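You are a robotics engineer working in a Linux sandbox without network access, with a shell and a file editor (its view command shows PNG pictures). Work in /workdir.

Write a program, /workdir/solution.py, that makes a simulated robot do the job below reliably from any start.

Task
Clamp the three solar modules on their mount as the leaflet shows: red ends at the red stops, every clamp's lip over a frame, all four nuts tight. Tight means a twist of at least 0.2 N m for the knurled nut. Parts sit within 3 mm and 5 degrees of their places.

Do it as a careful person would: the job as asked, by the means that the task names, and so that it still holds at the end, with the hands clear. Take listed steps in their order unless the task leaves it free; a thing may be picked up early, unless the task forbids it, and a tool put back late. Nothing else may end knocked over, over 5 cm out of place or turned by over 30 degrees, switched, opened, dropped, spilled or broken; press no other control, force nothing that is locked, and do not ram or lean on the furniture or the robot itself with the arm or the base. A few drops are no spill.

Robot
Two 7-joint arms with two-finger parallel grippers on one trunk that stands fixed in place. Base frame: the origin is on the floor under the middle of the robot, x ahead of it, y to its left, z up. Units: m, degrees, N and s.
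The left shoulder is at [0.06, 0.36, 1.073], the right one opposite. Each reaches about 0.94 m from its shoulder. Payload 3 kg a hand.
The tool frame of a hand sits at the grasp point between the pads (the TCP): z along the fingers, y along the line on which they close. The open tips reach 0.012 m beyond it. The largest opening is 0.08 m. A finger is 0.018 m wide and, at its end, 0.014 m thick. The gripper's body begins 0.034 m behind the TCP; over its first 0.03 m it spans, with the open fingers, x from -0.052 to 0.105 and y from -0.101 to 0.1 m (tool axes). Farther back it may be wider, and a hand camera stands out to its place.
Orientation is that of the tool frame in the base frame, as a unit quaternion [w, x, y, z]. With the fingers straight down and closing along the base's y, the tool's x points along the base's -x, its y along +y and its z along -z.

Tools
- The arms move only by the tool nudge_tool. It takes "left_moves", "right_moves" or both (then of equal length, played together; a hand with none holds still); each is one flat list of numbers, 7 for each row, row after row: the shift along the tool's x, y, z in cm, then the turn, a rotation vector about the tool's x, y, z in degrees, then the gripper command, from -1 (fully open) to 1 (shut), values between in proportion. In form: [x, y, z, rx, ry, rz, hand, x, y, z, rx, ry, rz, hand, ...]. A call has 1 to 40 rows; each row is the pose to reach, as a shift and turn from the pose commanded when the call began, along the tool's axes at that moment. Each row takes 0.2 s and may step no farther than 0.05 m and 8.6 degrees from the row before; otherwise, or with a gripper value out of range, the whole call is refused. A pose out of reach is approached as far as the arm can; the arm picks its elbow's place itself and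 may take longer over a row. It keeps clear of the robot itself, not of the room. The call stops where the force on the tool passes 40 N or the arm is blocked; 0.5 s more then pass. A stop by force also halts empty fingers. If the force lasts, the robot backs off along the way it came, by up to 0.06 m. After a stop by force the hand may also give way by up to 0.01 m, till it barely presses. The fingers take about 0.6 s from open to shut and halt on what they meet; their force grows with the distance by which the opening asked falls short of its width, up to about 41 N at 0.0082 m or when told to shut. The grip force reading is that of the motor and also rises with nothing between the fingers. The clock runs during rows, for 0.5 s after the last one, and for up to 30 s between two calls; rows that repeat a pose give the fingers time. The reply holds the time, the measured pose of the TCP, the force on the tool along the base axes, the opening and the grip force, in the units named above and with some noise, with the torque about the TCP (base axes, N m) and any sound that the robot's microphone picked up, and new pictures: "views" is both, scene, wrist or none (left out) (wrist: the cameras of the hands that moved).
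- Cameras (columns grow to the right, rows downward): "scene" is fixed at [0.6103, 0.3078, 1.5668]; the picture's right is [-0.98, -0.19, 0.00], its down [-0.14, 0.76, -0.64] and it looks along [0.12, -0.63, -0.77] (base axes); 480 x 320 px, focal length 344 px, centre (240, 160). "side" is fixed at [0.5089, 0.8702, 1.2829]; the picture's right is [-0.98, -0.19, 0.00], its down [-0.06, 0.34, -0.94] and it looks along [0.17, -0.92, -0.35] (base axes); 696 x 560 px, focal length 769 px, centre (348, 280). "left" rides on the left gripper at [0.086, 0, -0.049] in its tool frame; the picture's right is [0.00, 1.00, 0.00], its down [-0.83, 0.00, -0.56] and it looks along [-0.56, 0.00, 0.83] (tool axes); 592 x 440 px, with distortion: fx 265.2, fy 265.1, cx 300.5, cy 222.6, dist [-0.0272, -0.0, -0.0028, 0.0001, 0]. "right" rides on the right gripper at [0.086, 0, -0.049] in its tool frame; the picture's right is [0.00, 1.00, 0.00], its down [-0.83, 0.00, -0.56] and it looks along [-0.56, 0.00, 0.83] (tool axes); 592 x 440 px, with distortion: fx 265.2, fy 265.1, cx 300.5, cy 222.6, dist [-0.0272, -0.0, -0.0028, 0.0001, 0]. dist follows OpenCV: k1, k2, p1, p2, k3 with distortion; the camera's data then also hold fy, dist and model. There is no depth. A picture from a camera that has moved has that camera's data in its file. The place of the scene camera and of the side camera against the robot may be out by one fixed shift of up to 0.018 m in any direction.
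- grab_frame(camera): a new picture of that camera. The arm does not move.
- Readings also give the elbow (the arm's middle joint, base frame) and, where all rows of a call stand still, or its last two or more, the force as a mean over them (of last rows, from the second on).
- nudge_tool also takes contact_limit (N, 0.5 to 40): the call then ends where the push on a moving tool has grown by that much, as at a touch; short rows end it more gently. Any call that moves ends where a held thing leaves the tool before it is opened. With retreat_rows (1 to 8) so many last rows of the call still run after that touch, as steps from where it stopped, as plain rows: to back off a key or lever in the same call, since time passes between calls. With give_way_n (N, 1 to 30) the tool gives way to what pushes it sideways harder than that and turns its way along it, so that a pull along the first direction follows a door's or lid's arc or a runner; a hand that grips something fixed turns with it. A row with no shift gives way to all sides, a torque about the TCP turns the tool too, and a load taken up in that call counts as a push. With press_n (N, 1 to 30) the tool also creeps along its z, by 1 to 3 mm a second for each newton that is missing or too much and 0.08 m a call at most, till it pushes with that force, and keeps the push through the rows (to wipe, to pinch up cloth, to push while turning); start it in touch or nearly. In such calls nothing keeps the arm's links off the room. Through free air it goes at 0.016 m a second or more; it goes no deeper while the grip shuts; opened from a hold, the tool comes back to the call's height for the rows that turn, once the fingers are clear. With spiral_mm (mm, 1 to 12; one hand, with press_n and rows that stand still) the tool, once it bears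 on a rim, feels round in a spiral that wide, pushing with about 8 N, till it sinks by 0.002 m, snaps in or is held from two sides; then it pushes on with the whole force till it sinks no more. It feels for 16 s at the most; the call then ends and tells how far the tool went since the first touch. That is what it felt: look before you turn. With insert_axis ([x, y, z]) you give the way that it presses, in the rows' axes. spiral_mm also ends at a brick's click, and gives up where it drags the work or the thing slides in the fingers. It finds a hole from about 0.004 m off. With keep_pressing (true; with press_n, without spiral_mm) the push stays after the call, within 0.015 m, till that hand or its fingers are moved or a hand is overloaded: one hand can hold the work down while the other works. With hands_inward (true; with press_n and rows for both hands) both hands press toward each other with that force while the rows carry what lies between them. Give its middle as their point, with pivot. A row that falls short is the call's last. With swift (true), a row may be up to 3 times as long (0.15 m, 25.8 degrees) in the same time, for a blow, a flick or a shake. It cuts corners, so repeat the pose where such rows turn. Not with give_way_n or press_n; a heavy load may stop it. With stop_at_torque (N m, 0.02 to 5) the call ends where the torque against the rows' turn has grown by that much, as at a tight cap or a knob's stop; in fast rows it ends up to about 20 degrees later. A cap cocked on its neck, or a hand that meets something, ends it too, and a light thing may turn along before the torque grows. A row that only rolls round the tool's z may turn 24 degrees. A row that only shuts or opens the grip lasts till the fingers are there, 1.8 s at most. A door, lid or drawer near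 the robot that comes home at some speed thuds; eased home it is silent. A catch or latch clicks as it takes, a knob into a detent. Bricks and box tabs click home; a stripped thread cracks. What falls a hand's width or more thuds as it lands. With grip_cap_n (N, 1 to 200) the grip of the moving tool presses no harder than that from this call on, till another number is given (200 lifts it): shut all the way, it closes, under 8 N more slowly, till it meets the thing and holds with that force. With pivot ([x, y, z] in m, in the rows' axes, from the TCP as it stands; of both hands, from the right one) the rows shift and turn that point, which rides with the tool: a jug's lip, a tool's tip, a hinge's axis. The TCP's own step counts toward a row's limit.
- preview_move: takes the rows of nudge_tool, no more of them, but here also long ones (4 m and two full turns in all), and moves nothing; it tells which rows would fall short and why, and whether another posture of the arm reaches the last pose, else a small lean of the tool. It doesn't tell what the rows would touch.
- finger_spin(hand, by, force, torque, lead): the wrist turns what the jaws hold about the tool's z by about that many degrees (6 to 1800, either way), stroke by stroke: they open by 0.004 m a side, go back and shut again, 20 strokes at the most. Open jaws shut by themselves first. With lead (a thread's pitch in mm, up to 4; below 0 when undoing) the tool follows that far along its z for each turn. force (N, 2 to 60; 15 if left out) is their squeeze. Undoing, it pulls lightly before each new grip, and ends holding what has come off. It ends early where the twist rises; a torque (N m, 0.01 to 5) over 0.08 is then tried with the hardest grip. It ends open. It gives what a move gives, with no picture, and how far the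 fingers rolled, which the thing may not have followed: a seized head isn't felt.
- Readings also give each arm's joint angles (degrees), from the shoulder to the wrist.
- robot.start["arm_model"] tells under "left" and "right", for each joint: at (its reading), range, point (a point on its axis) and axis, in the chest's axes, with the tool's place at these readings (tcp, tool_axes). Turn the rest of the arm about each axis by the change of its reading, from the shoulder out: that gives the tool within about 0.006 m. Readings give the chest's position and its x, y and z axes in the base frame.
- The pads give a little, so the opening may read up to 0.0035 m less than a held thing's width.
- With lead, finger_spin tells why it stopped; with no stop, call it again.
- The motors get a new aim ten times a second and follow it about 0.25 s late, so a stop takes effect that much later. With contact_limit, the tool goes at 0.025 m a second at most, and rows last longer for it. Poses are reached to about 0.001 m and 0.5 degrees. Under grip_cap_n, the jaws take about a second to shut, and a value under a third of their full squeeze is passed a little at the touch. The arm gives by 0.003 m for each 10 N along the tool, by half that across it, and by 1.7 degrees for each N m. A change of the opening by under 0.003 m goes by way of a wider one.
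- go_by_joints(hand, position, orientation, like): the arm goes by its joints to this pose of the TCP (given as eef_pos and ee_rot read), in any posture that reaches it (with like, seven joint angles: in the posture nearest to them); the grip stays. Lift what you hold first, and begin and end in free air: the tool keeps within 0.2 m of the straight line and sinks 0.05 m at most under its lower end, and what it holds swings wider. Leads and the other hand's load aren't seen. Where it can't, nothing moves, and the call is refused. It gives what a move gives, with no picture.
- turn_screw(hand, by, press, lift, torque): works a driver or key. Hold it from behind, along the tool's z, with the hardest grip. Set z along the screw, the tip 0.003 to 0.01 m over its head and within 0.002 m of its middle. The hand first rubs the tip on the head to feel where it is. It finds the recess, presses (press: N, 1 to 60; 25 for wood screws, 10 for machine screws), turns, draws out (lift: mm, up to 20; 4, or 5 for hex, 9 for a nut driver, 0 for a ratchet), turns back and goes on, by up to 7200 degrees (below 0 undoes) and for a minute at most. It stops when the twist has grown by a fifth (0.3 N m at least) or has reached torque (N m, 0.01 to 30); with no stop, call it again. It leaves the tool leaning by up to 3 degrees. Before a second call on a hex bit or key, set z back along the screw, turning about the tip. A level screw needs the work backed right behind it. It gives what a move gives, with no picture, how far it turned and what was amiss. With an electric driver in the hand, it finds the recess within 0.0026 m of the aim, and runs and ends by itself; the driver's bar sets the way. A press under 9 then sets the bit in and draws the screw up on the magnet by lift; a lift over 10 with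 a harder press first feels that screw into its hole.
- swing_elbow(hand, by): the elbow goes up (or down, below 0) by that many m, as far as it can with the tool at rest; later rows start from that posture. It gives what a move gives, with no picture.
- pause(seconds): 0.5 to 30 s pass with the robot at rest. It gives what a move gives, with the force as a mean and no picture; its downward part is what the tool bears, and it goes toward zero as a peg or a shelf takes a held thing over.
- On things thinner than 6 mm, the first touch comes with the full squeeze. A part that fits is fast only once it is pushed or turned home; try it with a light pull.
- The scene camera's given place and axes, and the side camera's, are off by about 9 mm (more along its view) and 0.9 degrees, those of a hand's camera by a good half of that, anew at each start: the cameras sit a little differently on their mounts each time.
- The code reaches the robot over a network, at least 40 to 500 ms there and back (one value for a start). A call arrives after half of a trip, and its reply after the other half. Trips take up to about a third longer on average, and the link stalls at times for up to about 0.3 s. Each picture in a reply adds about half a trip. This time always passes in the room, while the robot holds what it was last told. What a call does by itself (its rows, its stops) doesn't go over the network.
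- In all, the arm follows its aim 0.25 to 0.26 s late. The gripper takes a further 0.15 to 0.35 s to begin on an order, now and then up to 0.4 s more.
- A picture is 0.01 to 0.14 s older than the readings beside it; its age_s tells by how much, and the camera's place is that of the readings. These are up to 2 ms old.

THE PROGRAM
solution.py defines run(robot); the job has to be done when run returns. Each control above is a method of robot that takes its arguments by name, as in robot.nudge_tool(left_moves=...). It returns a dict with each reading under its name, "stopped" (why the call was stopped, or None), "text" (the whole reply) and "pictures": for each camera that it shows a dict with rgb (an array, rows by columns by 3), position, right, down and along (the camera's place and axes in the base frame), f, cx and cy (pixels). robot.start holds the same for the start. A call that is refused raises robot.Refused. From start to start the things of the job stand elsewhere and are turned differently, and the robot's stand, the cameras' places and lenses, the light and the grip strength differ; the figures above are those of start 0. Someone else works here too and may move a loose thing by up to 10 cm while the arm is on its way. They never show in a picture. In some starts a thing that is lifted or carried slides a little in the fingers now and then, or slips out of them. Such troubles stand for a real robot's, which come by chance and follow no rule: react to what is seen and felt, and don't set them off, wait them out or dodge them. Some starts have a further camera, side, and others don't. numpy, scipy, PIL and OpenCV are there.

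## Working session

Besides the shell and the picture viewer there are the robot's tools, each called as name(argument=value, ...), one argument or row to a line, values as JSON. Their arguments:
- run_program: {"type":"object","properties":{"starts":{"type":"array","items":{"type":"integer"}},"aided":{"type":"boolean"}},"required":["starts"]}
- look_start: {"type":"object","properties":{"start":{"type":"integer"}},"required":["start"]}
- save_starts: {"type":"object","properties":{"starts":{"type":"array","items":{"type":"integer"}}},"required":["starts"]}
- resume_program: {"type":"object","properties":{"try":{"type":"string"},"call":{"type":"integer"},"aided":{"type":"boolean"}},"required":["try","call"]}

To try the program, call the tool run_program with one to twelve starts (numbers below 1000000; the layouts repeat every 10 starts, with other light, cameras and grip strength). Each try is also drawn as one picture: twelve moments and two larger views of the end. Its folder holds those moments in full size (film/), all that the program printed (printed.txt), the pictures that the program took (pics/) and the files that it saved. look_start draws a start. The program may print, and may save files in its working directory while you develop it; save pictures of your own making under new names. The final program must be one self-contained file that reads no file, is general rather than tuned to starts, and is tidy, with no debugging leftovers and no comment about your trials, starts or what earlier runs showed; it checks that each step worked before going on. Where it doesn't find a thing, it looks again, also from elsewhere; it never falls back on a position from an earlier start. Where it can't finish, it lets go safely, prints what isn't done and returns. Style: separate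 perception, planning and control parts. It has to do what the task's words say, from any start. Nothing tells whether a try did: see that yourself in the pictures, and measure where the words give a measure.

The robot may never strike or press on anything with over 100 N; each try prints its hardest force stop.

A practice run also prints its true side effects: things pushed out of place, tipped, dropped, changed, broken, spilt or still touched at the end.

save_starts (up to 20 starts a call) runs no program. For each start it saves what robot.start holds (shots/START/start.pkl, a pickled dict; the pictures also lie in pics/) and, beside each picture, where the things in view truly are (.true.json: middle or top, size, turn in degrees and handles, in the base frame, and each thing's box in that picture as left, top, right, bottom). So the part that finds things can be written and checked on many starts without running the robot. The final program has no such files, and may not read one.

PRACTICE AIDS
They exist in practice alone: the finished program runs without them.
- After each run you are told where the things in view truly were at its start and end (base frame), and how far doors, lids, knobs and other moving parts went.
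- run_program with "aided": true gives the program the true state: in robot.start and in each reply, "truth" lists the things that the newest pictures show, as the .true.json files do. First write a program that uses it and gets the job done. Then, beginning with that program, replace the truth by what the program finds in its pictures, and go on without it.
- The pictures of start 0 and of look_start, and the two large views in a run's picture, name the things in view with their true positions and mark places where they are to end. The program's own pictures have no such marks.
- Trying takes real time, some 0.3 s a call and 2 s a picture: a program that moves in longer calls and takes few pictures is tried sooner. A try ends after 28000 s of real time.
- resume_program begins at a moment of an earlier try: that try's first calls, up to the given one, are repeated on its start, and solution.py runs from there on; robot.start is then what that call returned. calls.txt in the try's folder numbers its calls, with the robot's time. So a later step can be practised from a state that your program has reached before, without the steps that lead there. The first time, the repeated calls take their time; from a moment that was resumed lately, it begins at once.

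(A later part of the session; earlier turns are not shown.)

```bash
cd /workdir; cat src/f_plan.py
```

```text
# ============================================================================
# Planning
# ============================================================================

SIDES = ("right", "left")
SHOULDERS = {"right": np.array([0.06, -0.36, 1.073]), "left": np.array([0.06, 0.36, 1.073])}
ARM_LENGTH = 0.716  # from the shoulder to the wrist, with the elbow not quite straight
WRIST_BACK, WRIST_ASIDE = 0.207, 0.088
WRIST = Solids([Solid(np.vstack([ring(0.045, -0.066, 8), ring(0.075, -0.025, 8), ring(0.075, 0.06, 8)]))])
YAW_RANGES = {"right": (-113, 190), "left": (-190, 113)}  # of the tool, against its bearing from the shoulder
CARRY_HEIGHT = 0.096  # of the TCP over the table; what it holds then clears the studs


def tool_axes(yaw, lean=0):
    """Fingers down and closing across the heading `yaw`, their tips leaned toward that heading."""
    return about_z(yaw) @ about_y(-lean) @ FINGERS_DOWN


def wrist_point(side, tool):
    axis = tool.R[:, 2]
    flange = tool.p - WRIST_BACK * axis
    inward = SHOULDERS[side] - flange
    return flange + WRIST_ASIDE * unit(inward - (inward @ axis) * axis)


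def overreach(side, tool):
    return np.linalg.norm(wrist_point(side, tool) - SHOULDERS[side]) - ARM_LENGTH


def yaw_range(side, point):
    x, y, _ = point - SHOULDERS[side]
    return np.degrees(np.arctan2(y, x)) + np.array(YAW_RANGES[side])


def tool_yaw(side, tool):
    """The tool's yaw, counted so that the wrist never has to turn through its stop."""
    middle = yaw_range(side, tool.p).mean()
    return middle + wrap(np.degrees(np.arctan2(-tool.R[0, 1], tool.R[1, 1])) - middle)


def reaches(side, tool, spare=0.0):
    low, high = yaw_range(side, tool.p)
    return overreach(side, tool) < -spare and low <= tool_yaw(side, tool) <= high


def within_reach(side, tool):
    """The pose, drawn toward the shoulder as far as the arm's length needs."""
    inward = unit((SHOULDERS[side] - tool.p) * [1, 1, 0])
    return tool.shifted(1.1 * max(overreach(side, tool), 0) * inward)


def at_least(pose, height):
    return pose.raised(max(height - pose.p[2], 0))


def sweep(side, start, end):
    """Poses from one to the other, closely spaced."""
    first, last = tool_yaw(side, start), tool_yaw(side, end)
    lean = about_z(-first) @ start.R
    change = rotation_vector(about_z(-last) @ end.R @ lean.T)
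    count = int(max(np.linalg.norm(end.p - start.p) / 0.03, np.hypot(last - first, np.linalg.norm(change)) / 6.5)) + 1
    return [within_reach(side, Pose(start.p + share * (end.p - start.p),
                                    about_z(first + share * (last - first)) @ rotation(share * change) @ lean))
            for share in np.arange(1, count) / count] + [end]


def closely(side, poses):
    """The way through these poses, closely spaced."""
    return [pose for pair in zip(poses, poses[1:]) for pose in sweep(side, *pair)]


class ArmModel:
    """The joints of one arm."""

    def __init__(self, joints, chest):
        self.at = np.array(joints["at"])
        self.points, self.axes = chest.place(joints["point"]), unit(np.array(joints["axis"]) @ chest.R.T)
        self.tool = chest @ Pose(joints["tcp"], tidied(np.transpose(joints["tool_axes"])))
        self.limits = np.array(joints["range"], float) + [4, -4]
        self.limits[[2, 4]] = -80, 80  # upper arm and forearm are not to wind up

    def posed(self, angles):
        """The tool's pose, the elbow's place, and how the tool moves for a radian of each joint."""
        frame, points, axes = Pose(), [], []
        for point, axis, turn in zip(self.points, self.axes, rotation(self.axes * (angles - self.at)[:, None])):
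            points.append(frame.place(point))
            axes.append(frame.R @ axis)
            frame = frame @ Pose(point - turn @ point, turn)
        tool = frame @ self.tool
        return tool, points[3], np.vstack([np.cross(axes, tool.p - points).T, np.transpose(axes)])

    def reach(self, angles, goal):
        """The posture that takes the tool to a nearby pose with the least turning, as the robot chooses it."""
        for _ in range(3):
            tool, _, slopes = self.posed(angles)
            miss = tool.step_to(goal) * np.repeat([1, np.radians(1)], 3)
            angles = angles + np.degrees(slopes.T @ np.linalg.solve(slopes @ slopes.T + 1e-4 * np.eye(6), miss))
        return angles

    def swings(self, angles, sign):
        """Postures, 12 degrees apart, that swing the elbow to one side while the tool stays where it is."""
        goal, way = self.posed(angles)[0], sign * np.eye(7)[2]
        while True:
            for _ in range(3):
                idle = np.linalg.svd(self.posed(angles)[2])[2][-1]
                way = idle * np.sign(idle @ way)
                angles = self.reach(angles + 4 * way, goal)
            yield angles

    def to_limits(self, angles):
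        return min((angles - self.limits[:, 0]).min(), (self.limits[:, 1] - angles).min())


ELBOW_ROOM, LEAST_ELBOW_ROOM = 0.175, 0.135


def elbow_room(table, elbow):
    """How far the elbow stays from the door frame that stands out of the right wall, beside the robot."""
    x, y, _ = table.frame.local(elbow)
    return np.hypot(max(x - (table.near - 0.255), 0), max(y - (table.right + 0.11), 0))


def ease_along(table, model, angles, path):
    """How well elbow and joints keep their bounds along a path (in mm and degrees), and the elbow's least room."""
    room, turn = np.inf, np.inf
    for pose in path:
        angles = model.reach(angles, pose)
        room, turn = min(room, elbow_room(table, model.posed(angles)[1])), min(turn, model.to_limits(angles))
    return min(1000 * (room - ELBOW_ROOM), turn), room


def postures_before(table, model, angles, path):
    """The postures to go through, with the tool at rest, so that the arm can take a path. None where it can't."""
    (ease, room), postures = ease_along(table, model, angles, path), []
    if ease < 0:
        ways = [list(itertools.islice(model.swings(angles, sign), 10)) for sign in (-1, 1)]
        for count, way in itertools.product(range(1, 11), ways):
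            swung = ease_along(table, model, way[count - 1], path)
            if swung[0] > ease + 2:
                (ease, room), postures = swung, way[1 - count % 2:count:2]
            if ease > 10:
                break
    return postures if room > LEAST_ELBOW_ROOM else None


@cache
def hand_solids(opening):
    return Solids(finger_solids(opening) + HAND_BODY)


def room_solids(table):
    """Space to keep out of: the wall on the right, the furniture on the left and the leaning leaflet."""
    room = Solids([box((table.near - 0.3, 0.6), (table.right - 0.2, table.right - 0.004), (-0.1, 0.8)),
                   box((table.near + 0.19, 0.6), (table.left + 0.078, table.left + 0.5), (-0.1, 0.235)),
                   box((table.near + 0.27, 0.6), (table.left + 0.026, table.left + 0.1), (0.118, 0.15))])
    width = span(0, LEAFLET_WIDTH + 0.02)
    leaflet = np.vstack([corners((-0.004, 0.25), width, [0]), corners((0.12, 0.25), width, [0.28])])
    return room.placed(table.frame) + [Solid(table.leaflet.place(leaflet))]


IN_PLACE = 0.0028, 4.7


@dataclass(eq=False)
class Place:
    """Where a part is to end."""
    name: str
    kind: Kind
    pose: Pose
    filled: bool = False
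    tight: bool = False

    @property
    def body(self):
        return self.kind.shape.solids, self.pose

    @property
    def done(self):
        return self.filled and (self.tight or self.kind is not NUT)

    def fault(self, part):
        """What is wrong with the part that is seen here, or None."""
        if part is None:
            return "is not to be seen in its place"
        step = self.pose.step_to(part.pose)
        shift, turn = np.linalg.norm(step[:3]), np.linalg.norm(step[3:])
        if shift > IN_PLACE[0] or turn > IN_PLACE[1] or (self.kind is MODULE and step[2] > 0.0018):
            return f"lies {1000 * shift:.0f} mm and {turn:.0f} degrees off its place"
        return None


def lay_out(mount, red):
    """The places in the leaflet's order: modules, mid clamps, end clamps, nuts."""
    def place(number, kind, y, z, yaw):
        return Place(f"{kind.name} {number + 1}", kind, mount @ Pose([0, y, z], about_z(yaw)))

    tops = [END_CLAMP.height, MODULE.height + LIP_THICKNESS]
    tops += tops[::-1]
    return ([place(i, MODULE, SLOTS[i], MODULE.height, 0 if red[i] > 0 else 180) for i in (1, 0, 2)]
            + [place(i - 1, MID_CLAMP, STUDS[i], tops[i], 90) for i in (1, 2)]
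            + [place(i // 3, END_CLAMP, STUDS[i], tops[i], -90 * np.sign(STUDS[i])) for i in (3, 0)]
            + [place(i, NUT, STUDS[i], tops[i] + NUT.height, 0) for i in (1, 2, 0, 3)])


class Scene:
    """What is known of the workplace."""

    def __init__(self, mount, table):
        self.mount, self.table = mount, table
        self.fixed = Solids(room_solids(table) + MOUNT.solids.placed(mount))
        self.places, self.loose = [], []

    @property
    def level(self):
        return self.table.frame.p[2]

    def above(self, tool, extra=0.0):
        """The pose raised to carrying height."""
        return at_least(tool, self.level + CARRY_HEIGHT + extra)

    def screens(self, without=None):
        """The mount and what is on it."""
        return [(MOUNT.solids, self.mount)] + [place.body for place in self.filled if place is not without]

    def space_with(self, things):
        solids = Solids(self.fixed)
        for thing in things:
            solids += thing.kind.shape.solids.placed(thing.pose)
        return Space(solids, self.level)

    @property
    def filled(self):
        return [place for place in self.places if place.filled]

    def space(self, without=None):
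        return self.space_with(self.filled + [part for part in self.loose if part is not without])

    def on_the_mount(self, part):
        return part.pose.p[2] - part.kind.height > self.mount.p[2] - 0.01

    def in_the_way(self, part):
        """Whether a part lies where the modules are to go."""
        x, y, _ = np.abs(self.mount.local(part.middle))
        return x < RAILS[2][1] and y < RAIL_LENGTH / 2


@dataclass
class Space:
    """The obstacles at one moment."""
    solids: Solids
    level: float

    def gap(self, side, tool, opening, load=None):
        """How far the hand, and the part that it may hold, stay from everything."""
        gap = min(self.solids.gap(hand_solids(round(opening, 3)), tool),
                  self.solids.gap(WRIST, Pose(wrist_point(side, tool))),
                  tool.place(HAND_BODY.corners)[..., 2].min() - self.level)
        return min(gap, self.solids.gap(load.kind.shape.solids, tool @ load.pose)) if load else gap

    def open_from_above(self, side, tool, opening, margin):
        top = at_least(tool, self.level + CARRY_HEIGHT)
        return all(self.gap(side, Pose(point, tool.R), opening) > margin for point in np.linspace(tool.p, top.p, 5))


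def route(scene, side, start, goal, opening, load=None):
    """The legs of a free way from one pose to another: up, across and down. None where there is none."""
    space = scene.space()
    droops = load is not None and np.linalg.norm(load.middle) > 0.045
    for extra in (0.04, 0.12) if droops else (0.0, 0.04, 0.12):
        first, last = (within_reach(side, scene.above(pose, extra)) for pose in (start, goal))
        margin = min(0.009, *(space.gap(side, pose, opening, load) - 0.001 for pose in (first, last, goal)))
        front = scene.table.frame.place([-0.2, 0, CARRY_HEIGHT + extra + 0.04])
        for detour in ([], [Pose(first.p, last.R)], [Pose(last.p, first.R)], [Pose(front, first.R), Pose(front, last.R)]):
            stops = [first, *detour, last]
            legs = [sweep(side, *pair) for pair in zip(stops, stops[1:])]
            if all(overreach(side, pose) < 0.002 and space.gap(side, pose, opening, load) > margin
                   for leg in legs for pose in leg):
                return [[first], *legs, [goal]]
    return None


def viewpoint(scene, side, camera, target, azimuth, pitch, distance):
    """A free pose of the tool whose camera looks at the target about so: `pitch` is counted from straight down."""
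    along = camera.given.R[:, 2]
    built_in = np.degrees(np.arctan2(-along[0], along[2]))
    space = scene.space()
    for ease in np.linspace(0, 1, 6):
        axes = tool_axes(azimuth * (1 - 0.5 * ease), pitch + 12 * ease - built_in)
        tool = Pose(target - axes @ ((distance + 0.08 * ease) * along + camera.given.p), axes)
        if reaches(side, tool) and space.gap(side, tool, WIDEST_OPENING) > 0.02:
            return tool
    return None


@dataclass(eq=False)
class Grasp:
    """A way to hold a kind of part."""
    tool: Pose  # in the part's frame, before the fingers close
    held: Pose  # the part in the tool frame, once they have lined it up
    width: float
    skew: float
    cost: float
    fits_mount: bool


def grips_along(kind):
    """Where the fingers may close on a part: turn, offset, cost, and whether it can go on the mount so."""
    if kind is MODULE:
        offsets = ((0.024, 0, True), (0.034, 2, True), (0.043, 4, True), (0.004, 0, False), (0.057, 10, False))
        return [(turn, sign * offset, *rest) for turn in (0, 180) for sign in (-1, 1) for offset, *rest in offsets]
    turns = range(0, 360, 12 if kind is NUT else 90)
    awkward = [kind is not NUT and turn % 180 == 90 for turn in turns]
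    return [(turn, offset, 8 * across + 15 * bool(offset), not across and not offset)
            for turn, across in zip(turns, awkward) for offset in (0, -0.005, 0.005)]


@cache
def grasps_of(kind):
    """All ways to hold an upright part, the best first. Fingers that come askew line the part up as they close."""
    middle, size = kind.bounds
    skews = {MODULE: range(-20, 21, 10), NUT: [0]}.get(kind, range(-40, 41, 10))
    grasps = []
    for (turn, offset, cost, fits), lean in itertools.product(grips_along(kind), range(-48, 49, 6)):
        sine, cosine = np.sin(np.radians(lean)), np.cos(np.radians(lean))
        rise = TIP_LENGTH * cosine + FINGER_WIDTH / 2 * abs(sine) - kind.grip_depth
        hand = Pose([-0.007 * sine, 0, rise], tool_axes(0, lean))
        aside = -middle[0] if fits else middle[0]  # on the mount, the fingers keep away from an end clamp's lip
        spot = Pose([aside, 0, 0], about_z(turn)) @ Pose([offset, 0, 0])
        held = (spot @ hand).inverse()
        lowest = hand.place(HAND_BODY.corners)[..., 2].min() + kind.height
        if lowest < 0.002 or HAND_BODY.gap(kind.shape.solids, held) < 0.003:
            continue
        width = size[0] if turn % 180 == 90 else size[1]
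        for skew in skews:
            fits_mount = fits and not skew and (-24 <= lean <= 12 if kind is MODULE else lean == 0)
            grasps.append(Grasp(spot @ Pose(R=about_z(skew)) @ hand, held, width, skew,
                                cost + 0.6 * abs(lean) + 0.9 * abs(skew), fits_mount))
    return sorted(grasps, key=lambda grasp: grasp.cost)


@dataclass
class Move:
    """One pick and where it leads: to its place on the mount, or to a spot on the table."""
    side: str
    part: Part
    grasp: Grasp
    opening: float
    cost: float
    spot: Pose = None

    @property
    def tool(self):
        return self.part.pose @ self.grasp.tool


# Each finger's play before it closes, the least gap to other things, and the cost of making do with these.
ROOM_TO_GRIP = ((0.011, 0.008, 0), (0.007, 0.004, 6), (0.004, 0.0015, 18), (0.004, -0.001, 50))
LEFT_ARM_COST = 30
RELEASE_PLAY = 0.0033


def picks(space, side, part, grasps, yaw_now=0.0):
    """The moves by which this hand can take a part, about the best first."""
    for grasp in grasps:
        tool = part.pose @ grasp.tool
        if not reaches(side, tool, 0.001):
            continue
        askew = np.radians(abs(grasp.skew))
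        width = grasp.width / np.cos(askew) + FINGER_WIDTH * np.tan(askew)
        for play, margin, cost in ROOM_TO_GRIP:
            opening = min(width + 2 * play, WIDEST_OPENING)
            if space.gap(side, tool, opening) > margin and space.open_from_above(side, tool, opening, margin):
                cost += grasp.cost + 0.02 * abs(tool_yaw(side, tool) - yaw_now)
                yield Move(side, part, grasp, opening, cost)
                break


FIRST_TURN, STROKE = 96, 288
NUT_DRAG = 1.5  # how far its nut turns a mid clamp along; the clamp is set that far the other way


def stroke_range(side, point):
    """The yaws between which the hand turns a nut, from where a tightening stroke ends to where it begins."""
    return yaw_range(side, point).mean() + np.array([-STROKE / 2, STROKE / 2])


def round_nut(place, yaw):
    """The tool's pose with the fingers beside a nut, anywhere on its thread."""
    return Pose(place.pose.p + (TIP_LENGTH - NUT.grip_depth) * UP, tool_axes(yaw))


def stroke_path(side, place):
    return sweep(side, *(round_nut(place, yaw) for yaw in stroke_range(side, place.pose.p)))


def seat_pose(space, side, place, held, width):
    """The tool's pose at which a part held so sits in its place, or None where the hand can't be there."""
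    if place.kind is NUT:
        tool = place.pose @ held.inverse()
        turns = [stroke_range(side, tool.p)[0] + FIRST_TURN - tool_yaw(side, tool)]
    else:
        turns = np.arange(0, 360, place.kind.period) + NUT_DRAG * (place.kind is MID_CLAMP)
    tools = [place.pose @ Pose(R=about_z(turn)) @ held.inverse() for turn in turns]
    for tool in sorted(tools, key=lambda tool: abs(tool_yaw(side, tool) - yaw_range(side, tool.p).mean())):
        if reaches(side, tool) and space.open_from_above(side, tool, width + 2 * RELEASE_PLAY, -0.001):
            return tool
    return None


def cheapest(moves):
    """The best of moves that come about the best first."""
    best = None
    for move in moves:
        if best and move.grasp.cost > best.cost:
            break
        best = move if best is None or move.cost < best.cost else best
    return best


def fitting_grasps(space, side, place):
    """The grasps in which this hand can bring a part into a place."""
    return [grasp for grasp in grasps_of(place.kind)
            if grasp.fits_mount and seat_pose(space, side, place, grasp.held, grasp.width)]


def free_spots(scene, space, kind, start):
    """Poses on the table in front of and beside the mount with room all round, the nearest to `start` first."""
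    table = scene.table
    points = Grid(table.frame, (table.near + 0.04, 0), (table.right + 0.14, table.left - 0.04), 0.02).points(kind.height)
    turns = (0, -30, 30, -60, 60, -90, 90) if kind.period else (0,)
    spots = [(np.linalg.norm(point - start.p) + 0.0005 * abs(turn), point, turn)
             for point in points.reshape(-1, 3) for turn in turns]
    cramped = []
    for _, point, turn in sorted(spots, key=lambda spot: spot[0]):
        spot = Pose(point, about_z(start.yaw + turn))
        if not scene.in_the_way(Part(kind, spot)) and table.bare(spot.place(kind.shape.solids.corners), 0.02).all():
            gap = space.solids.gap(kind.shape.solids, spot)
            if gap > (0.02 if kind is MODULE else 0.036):
                yield spot
            elif gap > 0.012:
                cramped.append(spot)
    yield from cramped


def landing(scene, space, side, load, width, start, handy=lambda spot: True):
    """A free spot at which this hand can put its load down, and for which `handy` holds."""
    for spot in free_spots(scene, space, load.kind, start):
        tool = spot @ load.pose.inverse()
        if (reaches(side, tool, 0.01) and handy(spot)
                and space.open_from_above(side, tool, width + 2 * RELEASE_PLAY, 0.006)):
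            return spot
    return None


class Planner:
    """Chooses the next move in the scene as it is now."""

    def __init__(self, scene, yaws):
        self.scene, self.yaws = scene, yaws
        self.space = cache(lambda part=None: scene.space(without=part))
        self.fitting = cache(lambda side, place: fitting_grasps(scene.space_with(scene.filled), side, place))

    def ranked(self, parts, grasps):
        """The best pick of each part by each hand, the best first."""
        moves = (cheapest(picks(self.space(part), side, part, grasps(side, part), self.yaws[side]))
                 for part in parts for side in SIDES)
        return sorted(filter(None, moves), key=lambda move: move.cost + LEFT_ARM_COST * (move.side == "left"))

    def direct(self, place, parts):
        """A move of one of the parts into the place."""
        moves = self.ranked(parts, lambda side, part: self.fitting(side, place))
        return next((move for move in moves if move.cost < ROOM_TO_GRIP[-1][2]), None)

    def relay(self, parts):
        """A move of one of the parts to a spot from which it is easily taken to the mount."""
        for move in self.ranked(parts, lambda side, part: grasps_of(part.kind)):
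            kind, space = move.part.kind, self.space(move.part)
            place = next(place for place in self.scene.places[::-1] if place.kind is kind)
            place = next((place for place in self.scene.places if place.kind is kind and not place.filled), place)

            def handy(spot):
                return any(pick.cost < 5 for side in SIDES
                           for pick in picks(space, side, Part(kind, spot), self.fitting(side, place)[:8]))

            move.spot = landing(self.scene, space, move.side, Part(kind, move.grasp.held), move.grasp.width,
                                move.part.pose, handy)
            if move.spot:
                return move
        return None

    def urgent(self):
        """The parts that the finished mount would cover or bar the way to."""
        finished = self.scene.space_with(self.scene.places)

        def barred(part):
            moves = (move for side in SIDES for move in picks(finished, side, part, grasps_of(part.kind)))
            return not any(move.cost - move.grasp.cost < ROOM_TO_GRIP[2][2] for move in moves)

        return [part for part in self.scene.loose
                if part.kind is not MODULE and (self.scene.in_the_way(part) or barred(part))]

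    def next_move(self, place, only=None):
        """The best move toward filling a place, or None; with `only`, the best one for that part."""
        scene = self.scene
        urgent = self.urgent() if place.kind is MODULE else []
        if only:
            wanted = only.kind is place.kind and not scene.on_the_mount(only)
            return (wanted and self.direct(place, [only])) or self.relay([only])
        parts = [part for part in scene.loose if part.kind is place.kind]
        misplaced = [part for part in scene.loose if scene.on_the_mount(part)]
        beside_urgent = [part for part in parts
                         if any(np.linalg.norm(part.pose.p - other.pose.p) < 0.17 for other in urgent)]
        return (self.relay(misplaced + urgent) or self.direct(place, beside_urgent) or self.relay(beside_urgent)
                or self.direct(place, parts) or self.relay(parts))
```

```bash
cd /workdir; cat src/g_arm.py src/h_job.py
```

```text
# ============================================================================
# Control
# ============================================================================

class Setback(Exception):
    """A step has not worked."""


class Link:
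    """The robot and its newest reading."""

    def __init__(self, robot):
        self.robot, self.reading = robot, robot.start

    def call(self, control, **arguments):
        """Runs a control; gives the reason for which it was stopped, or None."""
        try:
            self.reading = getattr(self.robot, control)(**arguments)
        except self.robot.Refused as refusal:
            raise Setback(f"the robot refused a move: {refusal}") from refusal
        return self.reading["stopped"]


def floats(values):
    return [float(value) for value in np.ravel(values)]


def grip_for(opening):
    return float(np.clip(1 - 2 * opening / WIDEST_OPENING, -1, 1))


SHUT = 1.0
MOST_ROWS, ROW_TURN, ROW_ROLL = 40, 7.5, 24
LIGHT_TOUCH = 6


class Arm:
    """One arm with its gripper and camera.

    `aim` is the pose last commanded, from which rows count. `load` is the part it holds, posed in the tool frame.
    """

    def __init__(self, link, side):
        self.link, self.side = link, side
        start = link.reading
        chest = Pose(start["chest position"], tidied(np.transpose(start["chest axes"])))
        self.model = ArmModel(start["arm_model"][side], chest)
        self.camera = Camera(start["pictures"][side], self.pose)
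        self.aim, self.grip = self.pose, grip_for(self.opening)
        self.load, self.load_width = None, 0.0

    def read(self, name):
        return self.link.reading[f"{self.side}_{name}"]

    @property
    def pose(self):
        return Pose(self.read("eef_pos"), Rotation.from_quat(np.roll(self.read("ee_rot"), -1)).as_matrix())

    @property
    def opening(self):
        return self.read("opening")

    @property
    def joints(self):
        return np.array(self.read("joint angles"), float)

    @property
    def yaw(self):
        return tool_yaw(self.side, self.aim)

    def note_arrival(self, aim):
        """Takes over the commanded pose, where it is known; a load that was lost on the way is a setback."""
        known = aim is not None and aim.near(self.pose, 0.003, 2)
        self.aim = aim.nudged(0.15 * aim.step_to(self.pose)) if known else self.pose
        if self.load and self.opening < 0.4 * self.load_width:
            name, self.load = self.load.kind.name, None
            raise Setback(f"the {name} slipped out of the fingers")

    def row(self, shift=(0, 0, 0), turn=(0, 0, 0)):
        return [*(100 * np.asarray(shift)), *turn, self.grip]

    def roll_rows(self, start, end, step=ROW_ROLL):
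        count = max(int(np.ceil(abs(end - start) / step - 1e-9)), 1)
        return [self.row(turn=(0, 0, angle)) for angle in np.linspace(start, end, count + 1)[1:]]

    def play(self, rows, **options):
        """Runs rows; gives the reason for which they were stopped, or None."""
        stopped = self.link.call("nudge_tool", **{f"{self.side}_moves": floats(rows)}, **options)
        last = np.array(rows[-1])
        self.note_arrival(None if stopped or "press_n" in options else self.aim @ Pose(last[:3] / 100, rotation(last[3:6])))
        return stopped

    def follow(self, poses, step=0.035, **options):
        """Goes through the poses and comes to rest; gives the reason for which it was stopped, or None."""
        poses = list(poses)
        while poses:
            origin, last, rows = self.aim.inverse(), np.zeros(6), []
            while poses and len(rows) < MOST_ROWS - 2:
                way = Pose().step_to(origin @ poses[0]) - last
                if rows and np.linalg.norm((last + way)[3:]) > 165:
                    break
                count = int(max(np.linalg.norm(way[:3]) / step, np.linalg.norm(way[3:]) / ROW_TURN)) + 1
                last = last + way / count
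                rows.append(self.row(last[:3], last[3:]))
                if count == 1:
                    poses.pop(0)
            stopped = self.play(rows + 2 * rows[-1:], **options)
            if stopped:
                return stopped
        return None

    def go(self, poses):
        stopped = self.follow(poses)
        if stopped:
            raise Setback(f"the {self.side} arm was {stopped}")

    def feel_to(self, pose, step=0.005):
        """Goes slowly, no farther than to a touch; tells whether there was one."""
        return bool(self.follow([pose], step, contact_limit=LIGHT_TOUCH))

    def rise(self, height):
        """Lifts the hand straight up, gently at first."""
        if height > 0.002:
            self.go([within_reach(self.side, self.aim.raised(height * share)) for share in (0.06, 0.2, 0.4, 0.7, 1)])

    def take_posture(self, angles):
        quaternion = np.roll(Rotation.from_matrix(self.aim.R).as_quat(), 1)
        stopped = self.link.call("go_by_joints", hand=self.side, position=floats(self.aim.p),
                                 orientation=floats(quaternion), like=floats(angles))
        self.note_arrival(None)
        if stopped:
            raise Setback(f"the {self.side} arm was {stopped}")

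    def look(self):
        self.play([self.row()], views="wrist")
        return View(self.link.reading["pictures"][self.side], self.camera, self.pose, self.opening)

    def set_grip(self, grip):
        self.grip = grip
        self.play(3 * [self.row()])

    def let_go(self):
        self.load = None
        self.set_grip(grip_for(self.load_width + 2 * RELEASE_PLAY))

    def wiggle_down(self):
        """Presses lightly and feels round for the way in."""
        self.play(2 * [self.row()], press_n=5, spiral_mm=3, insert_axis=floats(-self.pose.R[2]))


def lower_into_seat(arm, seat, snug, most):
    """Lowers a held part until it rests, feeling round while it is over `snug` short of its seat.

    Tells whether it came within `most` of the seat; a part that has slid in the fingers rests that much earlier.
    """
    arm.feel_to(seat.raised(-0.002), step=0.003)
    for _ in range(2):
        if arm.pose.p[2] - seat.p[2] > snug:
            arm.wiggle_down()
    return abs(arm.pose.p[2] - seat.p[2]) <= most


THREAD_LEAD = 0.001
THREAD_LENGTH = 0.0062  # a nut set on its stud stands this far over its seat
AROUND_NUT, ON_NUT = 0.033, 0.022
SEATED_TWIST, TIGHT_TWIST, SAFE_TWIST = 0.1, 0.22, 0.3
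FIRM_STROKE = 200


def start_nut(arm, place):
    """Turns a nut that rests on its stud until the thread takes."""
    axis = Pose(place.pose.p)
    start = axis.inverse() @ arm.aim
    arm.follow([axis @ Pose(R=about_z(-turn)) @ start for turn in np.linspace(0, FIRST_TURN, 15)[1:]],
               stop_at_torque=SEATED_TWIST)


def stroke(arm, place, grip, turn, step, twist):
    """Takes a new grip on a nut and turns it; tells whether the twist grew to the given one."""
    arm.grip = grip_for(AROUND_NUT)
    arm.go([arm.aim, round_nut(place, arm.yaw)])
    back = stroke_range(arm.side, place.pose.p)[0] + turn - arm.yaw
    rows = arm.roll_rows(0, -back)
    arm.grip = grip
    rows += 3 * [arm.row(turn=(0, 0, -back))] + arm.roll_rows(-back, turn - back, step)
    stopped = arm.play(rows, stop_at_torque=twist)
    if stopped and "torque" not in stopped:
        raise Setback(f"the {arm.side} arm was {stopped}")
    return bool(stopped)


def run_nut_down(arm, place):
    """Spins the nut lightly until it meets the clamp or has had more turns than that takes."""
    for _ in range(int(THREAD_LENGTH / THREAD_LEAD * 360 / STROKE) + 2):
        if stroke(arm, place, grip_for(ON_NUT), STROKE, ROW_ROLL, SEATED_TWIST):
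            return


def tighten_nut(arm, place):
    """Twists the nut with the full grip, and on as far as the pads hold; tells whether the wrist felt it tight."""
    def reaches_twist(twist, strokes):
        return any(stroke(arm, place, SHUT, FIRM_STROKE, 8, twist) for _ in range(strokes))

    return reaches_twist(TIGHT_TWIST, 8) and (reaches_twist(SAFE_TWIST, 3) or reaches_twist(TIGHT_TWIST, 2))


PARKED = {"left": Pose([0.42, 0.33, 1.10], FINGERS_DOWN), "right": Pose([0.45, -0.42, 1.05], FINGERS_DOWN)}
OVERVIEWS = [Pose([0.60, -0.27, 1.02], FINGERS_DOWN), Pose([0.62, -0.10, 1.04], tool_axes(10)),
             Pose([0.55, -0.33, 1.08], tool_axes(0, 12))]

# Looks: the target's x and y in the mount's frame, then azimuth, pitch and distance of the camera.
MOUNT_LOOKS = {"right": [(0, 0, 65, 34, 0.21), (0, 0, 0, 26, 0.19), (0, 0, -65, 34, 0.21)],
               "left": [(-0.03, 0.07, -40, 44, 0.25), (-0.03, 0.11, -90, 40, 0.25), (-0.03, 0.1, -5, 40, 0.25)]}
RIGHT_LOOKS = [(-0.13, -0.25, -10, 20, 0.26), (0.02, -0.26, -10, 28, 0.26)]
LEFT_LOOKS = [(-0.13, 0, 0, 15, 0.24), (-0.13, 0.23, 15, 22, 0.26), (0.02, 0.24, 25, 42, 0.27), (0, 0, 0, 55, 0.22)]
SURVEY = RIGHT_LOOKS + MOUNT_LOOKS["right"] + LEFT_LOOKS
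SWINGS = (0, 18, -18, 36, -36)  # added to the azimuths, to see the same things from elsewhere

# How far short of its seat a part is felt further in, and how far short it may be let go.
SEAT_TOLERANCES = {MODULE: (0.0016, 0.0045), MID_CLAMP: (0.0045, 0.007), END_CLAMP: (0.0045, 0.007), NUT: (0.004, 0.0055)}
MOST_SETBACKS, MOST_MOVES = 8, 14  # for any one place


class Job:
    def __init__(self, robot):
        link = Link(robot)
        self.arms = {side: Arm(link, side) for side in SIDES}
        self.arm = self.arms["right"]
        self.scene = None
        self.swings = itertools.cycle(SWINGS)

    # ---- moving about

    def travel(self, goal, opening=None, then=()):
        """Goes to a pose by a free way, in a posture that also suits the poses that follow `then`."""
        arm = self.arm
        legs = route(self.scene, arm.side, arm.aim, goal, max(arm.opening, opening or 0), arm.load)
        if legs is None:
            raise Setback(f"the {arm.side} hand found no free way")
        path = [arm.aim]
        for leg in legs:
            if not leg[-1].near(path[-1], 0.002, 1):
                path += leg + leg[-1:]
        postures = postures_before(self.scene.table, arm.model, arm.joints, closely(arm.side, [*path, *then]))
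        if postures is None:
            raise Setback(f"the {arm.side} elbow found no free way")
        for angles in postures:
            arm.take_posture(angles)
        if opening:
            arm.grip = grip_for(opening)
        arm.go(path[1:-1] or [goal])

    def hover(self, pose, opening=None, then=()):
        self.travel(self.scene.above(pose), opening, [pose, *then])

    def rise(self):
        self.arm.rise(self.scene.above(self.arm.aim).p[2] - self.arm.aim.p[2])

    def park(self):
        self.travel(PARKED[self.arm.side], WIDEST_OPENING)

    def use(self, side):
        """Makes this arm the working one, with the other out of the way."""
        if side != self.arm.side:
            self.park()
            self.arm = self.arms[side]
        if self.arm.camera.wood is None:
            views = self.tour(MOUNT_LOOKS[side])
            if calibrate(views, self.scene.mount, True, self.scene.screens()[1:])[1] < 0.4:
                raise Setback(f"the {side} camera doesn't show the mount clearly")
            learn_wood(views, self.scene.mount)

    # ---- looking

    def tour(self, looks, swing=0):
        views = []
        for x, y, azimuth, pitch, distance in looks:
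            target = self.scene.mount.place([x, y, -RAIL_HEIGHT * (abs(y) > 0.15 or abs(x) > 0.1)])
            tool = viewpoint(self.scene, self.arm.side, self.arm.camera, target, azimuth + swing, pitch, distance)
            if tool:
                self.travel(tool, WIDEST_OPENING)
                views.append(self.arm.look())
        if not views:
            raise Setback("the hand found no place to look from")
        return views

    def get_to_know_the_workplace(self):
        left, arm = self.arms["left"], self.arm
        left.go(sweep("left", left.aim, PARKED["left"]))
        for overview in OVERVIEWS:
            arm.go(sweep("right", arm.aim, overview))
            first = arm.look()
            mount, score = rough_mount(first)
            if score < 0.4:
                continue
            learn_wood([first], mount)
            self.scene = Scene(mount, find_table([first], mount))
            views = [first] + self.tour(SURVEY, next(self.swings))
            mount, share = calibrate(views, mount)
            red = red_sides(views, mount)
            if share > 0.5 and all(red):
                learn_wood(views, mount)
                self.scene = Scene(mount, find_table(views, mount))
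                self.scene.places = lay_out(mount, red)
                self.scene.loose = find_parts(views, self.scene.table, mount)
                return
        raise Setback("the mount was not found")

    def search(self):
        """Looks over the whole table again, from elsewhere than the last time."""
        self.use("right")
        scene, views = self.scene, self.tour(SURVEY, next(self.swings))
        misplaced = [part for part in scene.loose if scene.on_the_mount(part)]
        scene.loose = misplaced + find_parts(views, scene.table, scene.mount, scene.filled + misplaced)

    def look_around(self, point, target=None):
        """Brings the loose parts near a point up to date from where the hand is."""
        scene, arm = self.scene, self.arm
        view = arm.look()
        held = [Part(arm.load.kind, arm.pose @ arm.load.pose)] if arm.load else []
        screens = scene.screens() + [part.body for part in held]
        for part in list(scene.loose):
            if part is target or in_plain_sight(view, part, screens):
                again = found_again(view, part, screens)
                if again is None:
                    scene.loose.remove(part)
                elif part is target:
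                    part.pose = again.pose
        scene.loose += find_parts([view], scene.table, scene.mount, scene.loose + scene.filled + held,
                                  scene.table.frame.local(point), 0.15)

    def faults(self, places, views):
        """The places that these views don't show in order, each with the part that is seen there."""
        seen = {place: placed_part(views, place.kind, place.pose, self.scene.screens(without=place)) for place in places}
        return {place: part for place, part in seen.items() if place.fault(part)}

    def inspect(self, places):
        """Looks at the mount from three sides; a part that isn't in its place has to be fitted anew."""
        for place, part in self.faults(places, self.tour(MOUNT_LOOKS[self.arm.side])).items():
            place.filled, place.tight = place.kind is NUT and part is not None, False
            if part and not place.filled:
                self.scene.loose.append(part)
            raise Setback(f"{place.name} {place.fault(part)}")

    def check(self, place):
        """Looks at the work just done; after the last part of a kind, or in doubt, at all of that kind."""
        alike = [other for other in self.scene.places if other.kind is place.kind]
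        if all(other.done for other in alike) or self.faults([place], [self.arm.look()]):
            self.inspect([other for other in alike if other.done])

    # ---- handling the parts

    def planner(self):
        return Planner(self.scene, {side: arm.yaw for side, arm in self.arms.items()})

    def close_in(self, move, place):
        """Hovers over a part and looks; gives the move as it is best then, or None where the part has gone."""
        for _ in range(3):
            self.use(move.side)
            self.hover(move.tool, move.opening)
            self.look_around(move.part.pose.p, move.part)
            move = self.planner().next_move(place, only=move.part) if move.part in self.scene.loose else None
            if move is None:
                return None
            if move.side == self.arm.side and self.arm.aim.near(self.scene.above(move.tool), 0.025, 20):
                break
        self.use(move.side)
        self.hover(move.tool, move.opening)
        return move

    def pick(self, move):
        arm, tool, kind = self.arm, move.tool, move.part.kind
        arm.feel_to(tool)
        if arm.pose.p[2] - tool.p[2] > kind.grip_depth - 0.0035:
            raise Setback(f"the fingers met something on their way to the {kind.name}")
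        arm.set_grip(SHUT)
        self.scene.loose.remove(move.part)
        arm.load_width = arm.opening
        if abs(arm.opening - move.grasp.width) > 0.005:
            raise Setback(f"the fingers did not close on the {kind.name}")
        miss = arm.pose.inverse() @ tool
        arm.load = Part(kind, Pose(miss.p * [1, 0, 1], about_y(rotation_vector(miss.R)[1])) @ move.grasp.held)
        self.rise()

    def check_hold(self):
        self.arm.load = held_part(self.arm.look(), self.arm.load)

    def set_down(self, spot):
        arm, scene, kind = self.arm, self.scene, self.arm.load.kind
        tool = spot @ arm.load.pose.inverse()
        self.hover(tool)
        self.look_around(spot.p)
        if scene.space().solids.gap(kind.shape.solids, spot) < 0.005:
            raise Setback(f"the spot for the {kind.name} is no longer free")
        arm.feel_to(tool.raised(0.008))
        arm.feel_to(tool.raised(-0.008), step=0.002)
        scene.loose.append(Part(kind, spot))
        arm.let_go()
        self.rise()

    def seat(self, place):
        """The tool's pose at which the part, as it is held now, sits in its place."""
        arm = self.arm
        seat = seat_pose(self.scene.space_with(self.scene.filled), arm.side, place, arm.load.pose, arm.load_width)
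        if seat is None:
            raise Setback(f"the hand can't bring the {place.kind.name} to its place as it is held")
        return seat

    def fit(self, place):
        """Brings the held part into its place, and looks on the way whether it has slid in the fingers."""
        arm, kind = self.arm, place.kind
        first_touch = STUD_HEIGHT + kind.height - self.scene.mount.local(place.pose.p)[2]
        first_touch = BLOCK_HEIGHT if kind is MODULE else first_touch
        self.hover(self.seat(place))
        for height in (0.012, 0.006):
            self.check_hold()
            arm.feel_to(self.seat(place).raised(first_touch + height))
        if not lower_into_seat(arm, self.seat(place).raised(THREAD_LENGTH * (kind is NUT)), *SEAT_TOLERANCES[kind]):
            raise Setback(f"{place.name} did not go home")
        if kind is NUT:
            start_nut(arm, place)
        arm.let_go()
        place.filled = True
        self.rise()

    def screw_down(self, place):
        paths = {side: stroke_path(side, place) for side in SIDES}
        side = next((side for side in SIDES if all(reaches(side, pose) for pose in paths[side])), None)
        if side is None:
            raise Setback(f"{place.name} is out of reach")
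        self.use(side)
        arm, start = self.arm, paths[side][0]
        self.hover(start, AROUND_NUT + 0.006, paths[side])
        if arm.feel_to(start):
            raise Setback(f"the fingers met something on their way to {place.name}")
        run_nut_down(arm, place)
        place.tight = tighten_nut(arm, place)
        arm.set_grip(grip_for(AROUND_NUT))
        self.rise()
        if not place.tight:
            self.inspect([place])
            raise Setback(f"{place.name} did not get tight")

    def free_the_hand(self):
        """Puts down what the hand holds and lifts it clear."""
        arm, scene = self.arm, self.scene
        if arm.load:
            self.rise()
            spot = landing(scene, scene.space(), arm.side, arm.load, arm.load_width, arm.pose @ arm.load.pose)
            if spot is None:
                raise Setback(f"there is no room for the {arm.load.kind.name}")
            self.set_down(spot)
        elif arm.grip > grip_for(arm.opening + 0.001):
            arm.set_grip(grip_for(arm.opening + 2 * RELEASE_PLAY))
        self.rise()

    # ---- the whole job

    def step_toward(self, place):
        if place.filled:
            self.screw_down(place)
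        else:
            move = self.planner().next_move(place)
            if move is None:
                raise Setback(f"no {place.kind.name} was found within reach")
            move = self.close_in(move, place)
            if move is None:
                return
            self.pick(move)
            self.set_down(move.spot) if move.spot else self.fit(place)
        if place.done:
            self.check(place)

    def do(self):
        self.get_to_know_the_workplace()
        setbacks, moves, upset = Counter(), Counter(), False
        while not all(place.done for place in self.scene.places):
            place = next(place for place in self.scene.places if not place.done)
            moves[place] += 1
            if setbacks[place] > MOST_SETBACKS or moves[place] > MOST_MOVES + setbacks[place]:
                raise Setback(f"gave up on {place.name}")
            try:
                if upset:
                    self.free_the_hand()
                    self.search()
                    upset = False
                self.step_toward(place)
            except Setback as setback:
                print(f"Setback: {setback}.")
                setbacks[place] += 1
                upset = True

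    def what_is_not_done(self):
        """Looks over the finished mount; of unfinished work it names the open steps."""
        places = self.scene.places if self.scene else []
        if not places:
            return ["nothing is mounted"]
        if not all(place.done for place in places):
            return [f"{place.name} is not {'tight' if place.filled else 'in place'}" for place in places if not place.done]
        faults = self.faults(places, self.tour(MOUNT_LOOKS[self.arm.side]))
        return [f"{place.name} {place.fault(part)}" for place, part in faults.items()]

    def withdraw(self):
        """Leaves the hands empty and clear; a part for which there is no better way is set down where it is."""
        arm = self.arm
        try:
            self.free_the_hand()
        except Setback:
            if arm.load:
                arm.feel_to(arm.aim.raised(self.scene.level - arm.aim.p[2]))
                arm.let_go()
            self.rise()
        self.park()


def run(robot):
    job = Job(robot)
    try:
        job.do()
    except Setback as setback:
        print(f"Stopping: {setback}.")
    try:
        open_points = job.what_is_not_done()
        print("Not done: " + "; ".join(open_points) + "." if open_points else "Done: all parts sit, all nuts are tight.")
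        if job.scene:
            job.withdraw()
    except Setback as setback:
        print(f"Stopped while withdrawing: {setback}.")
```

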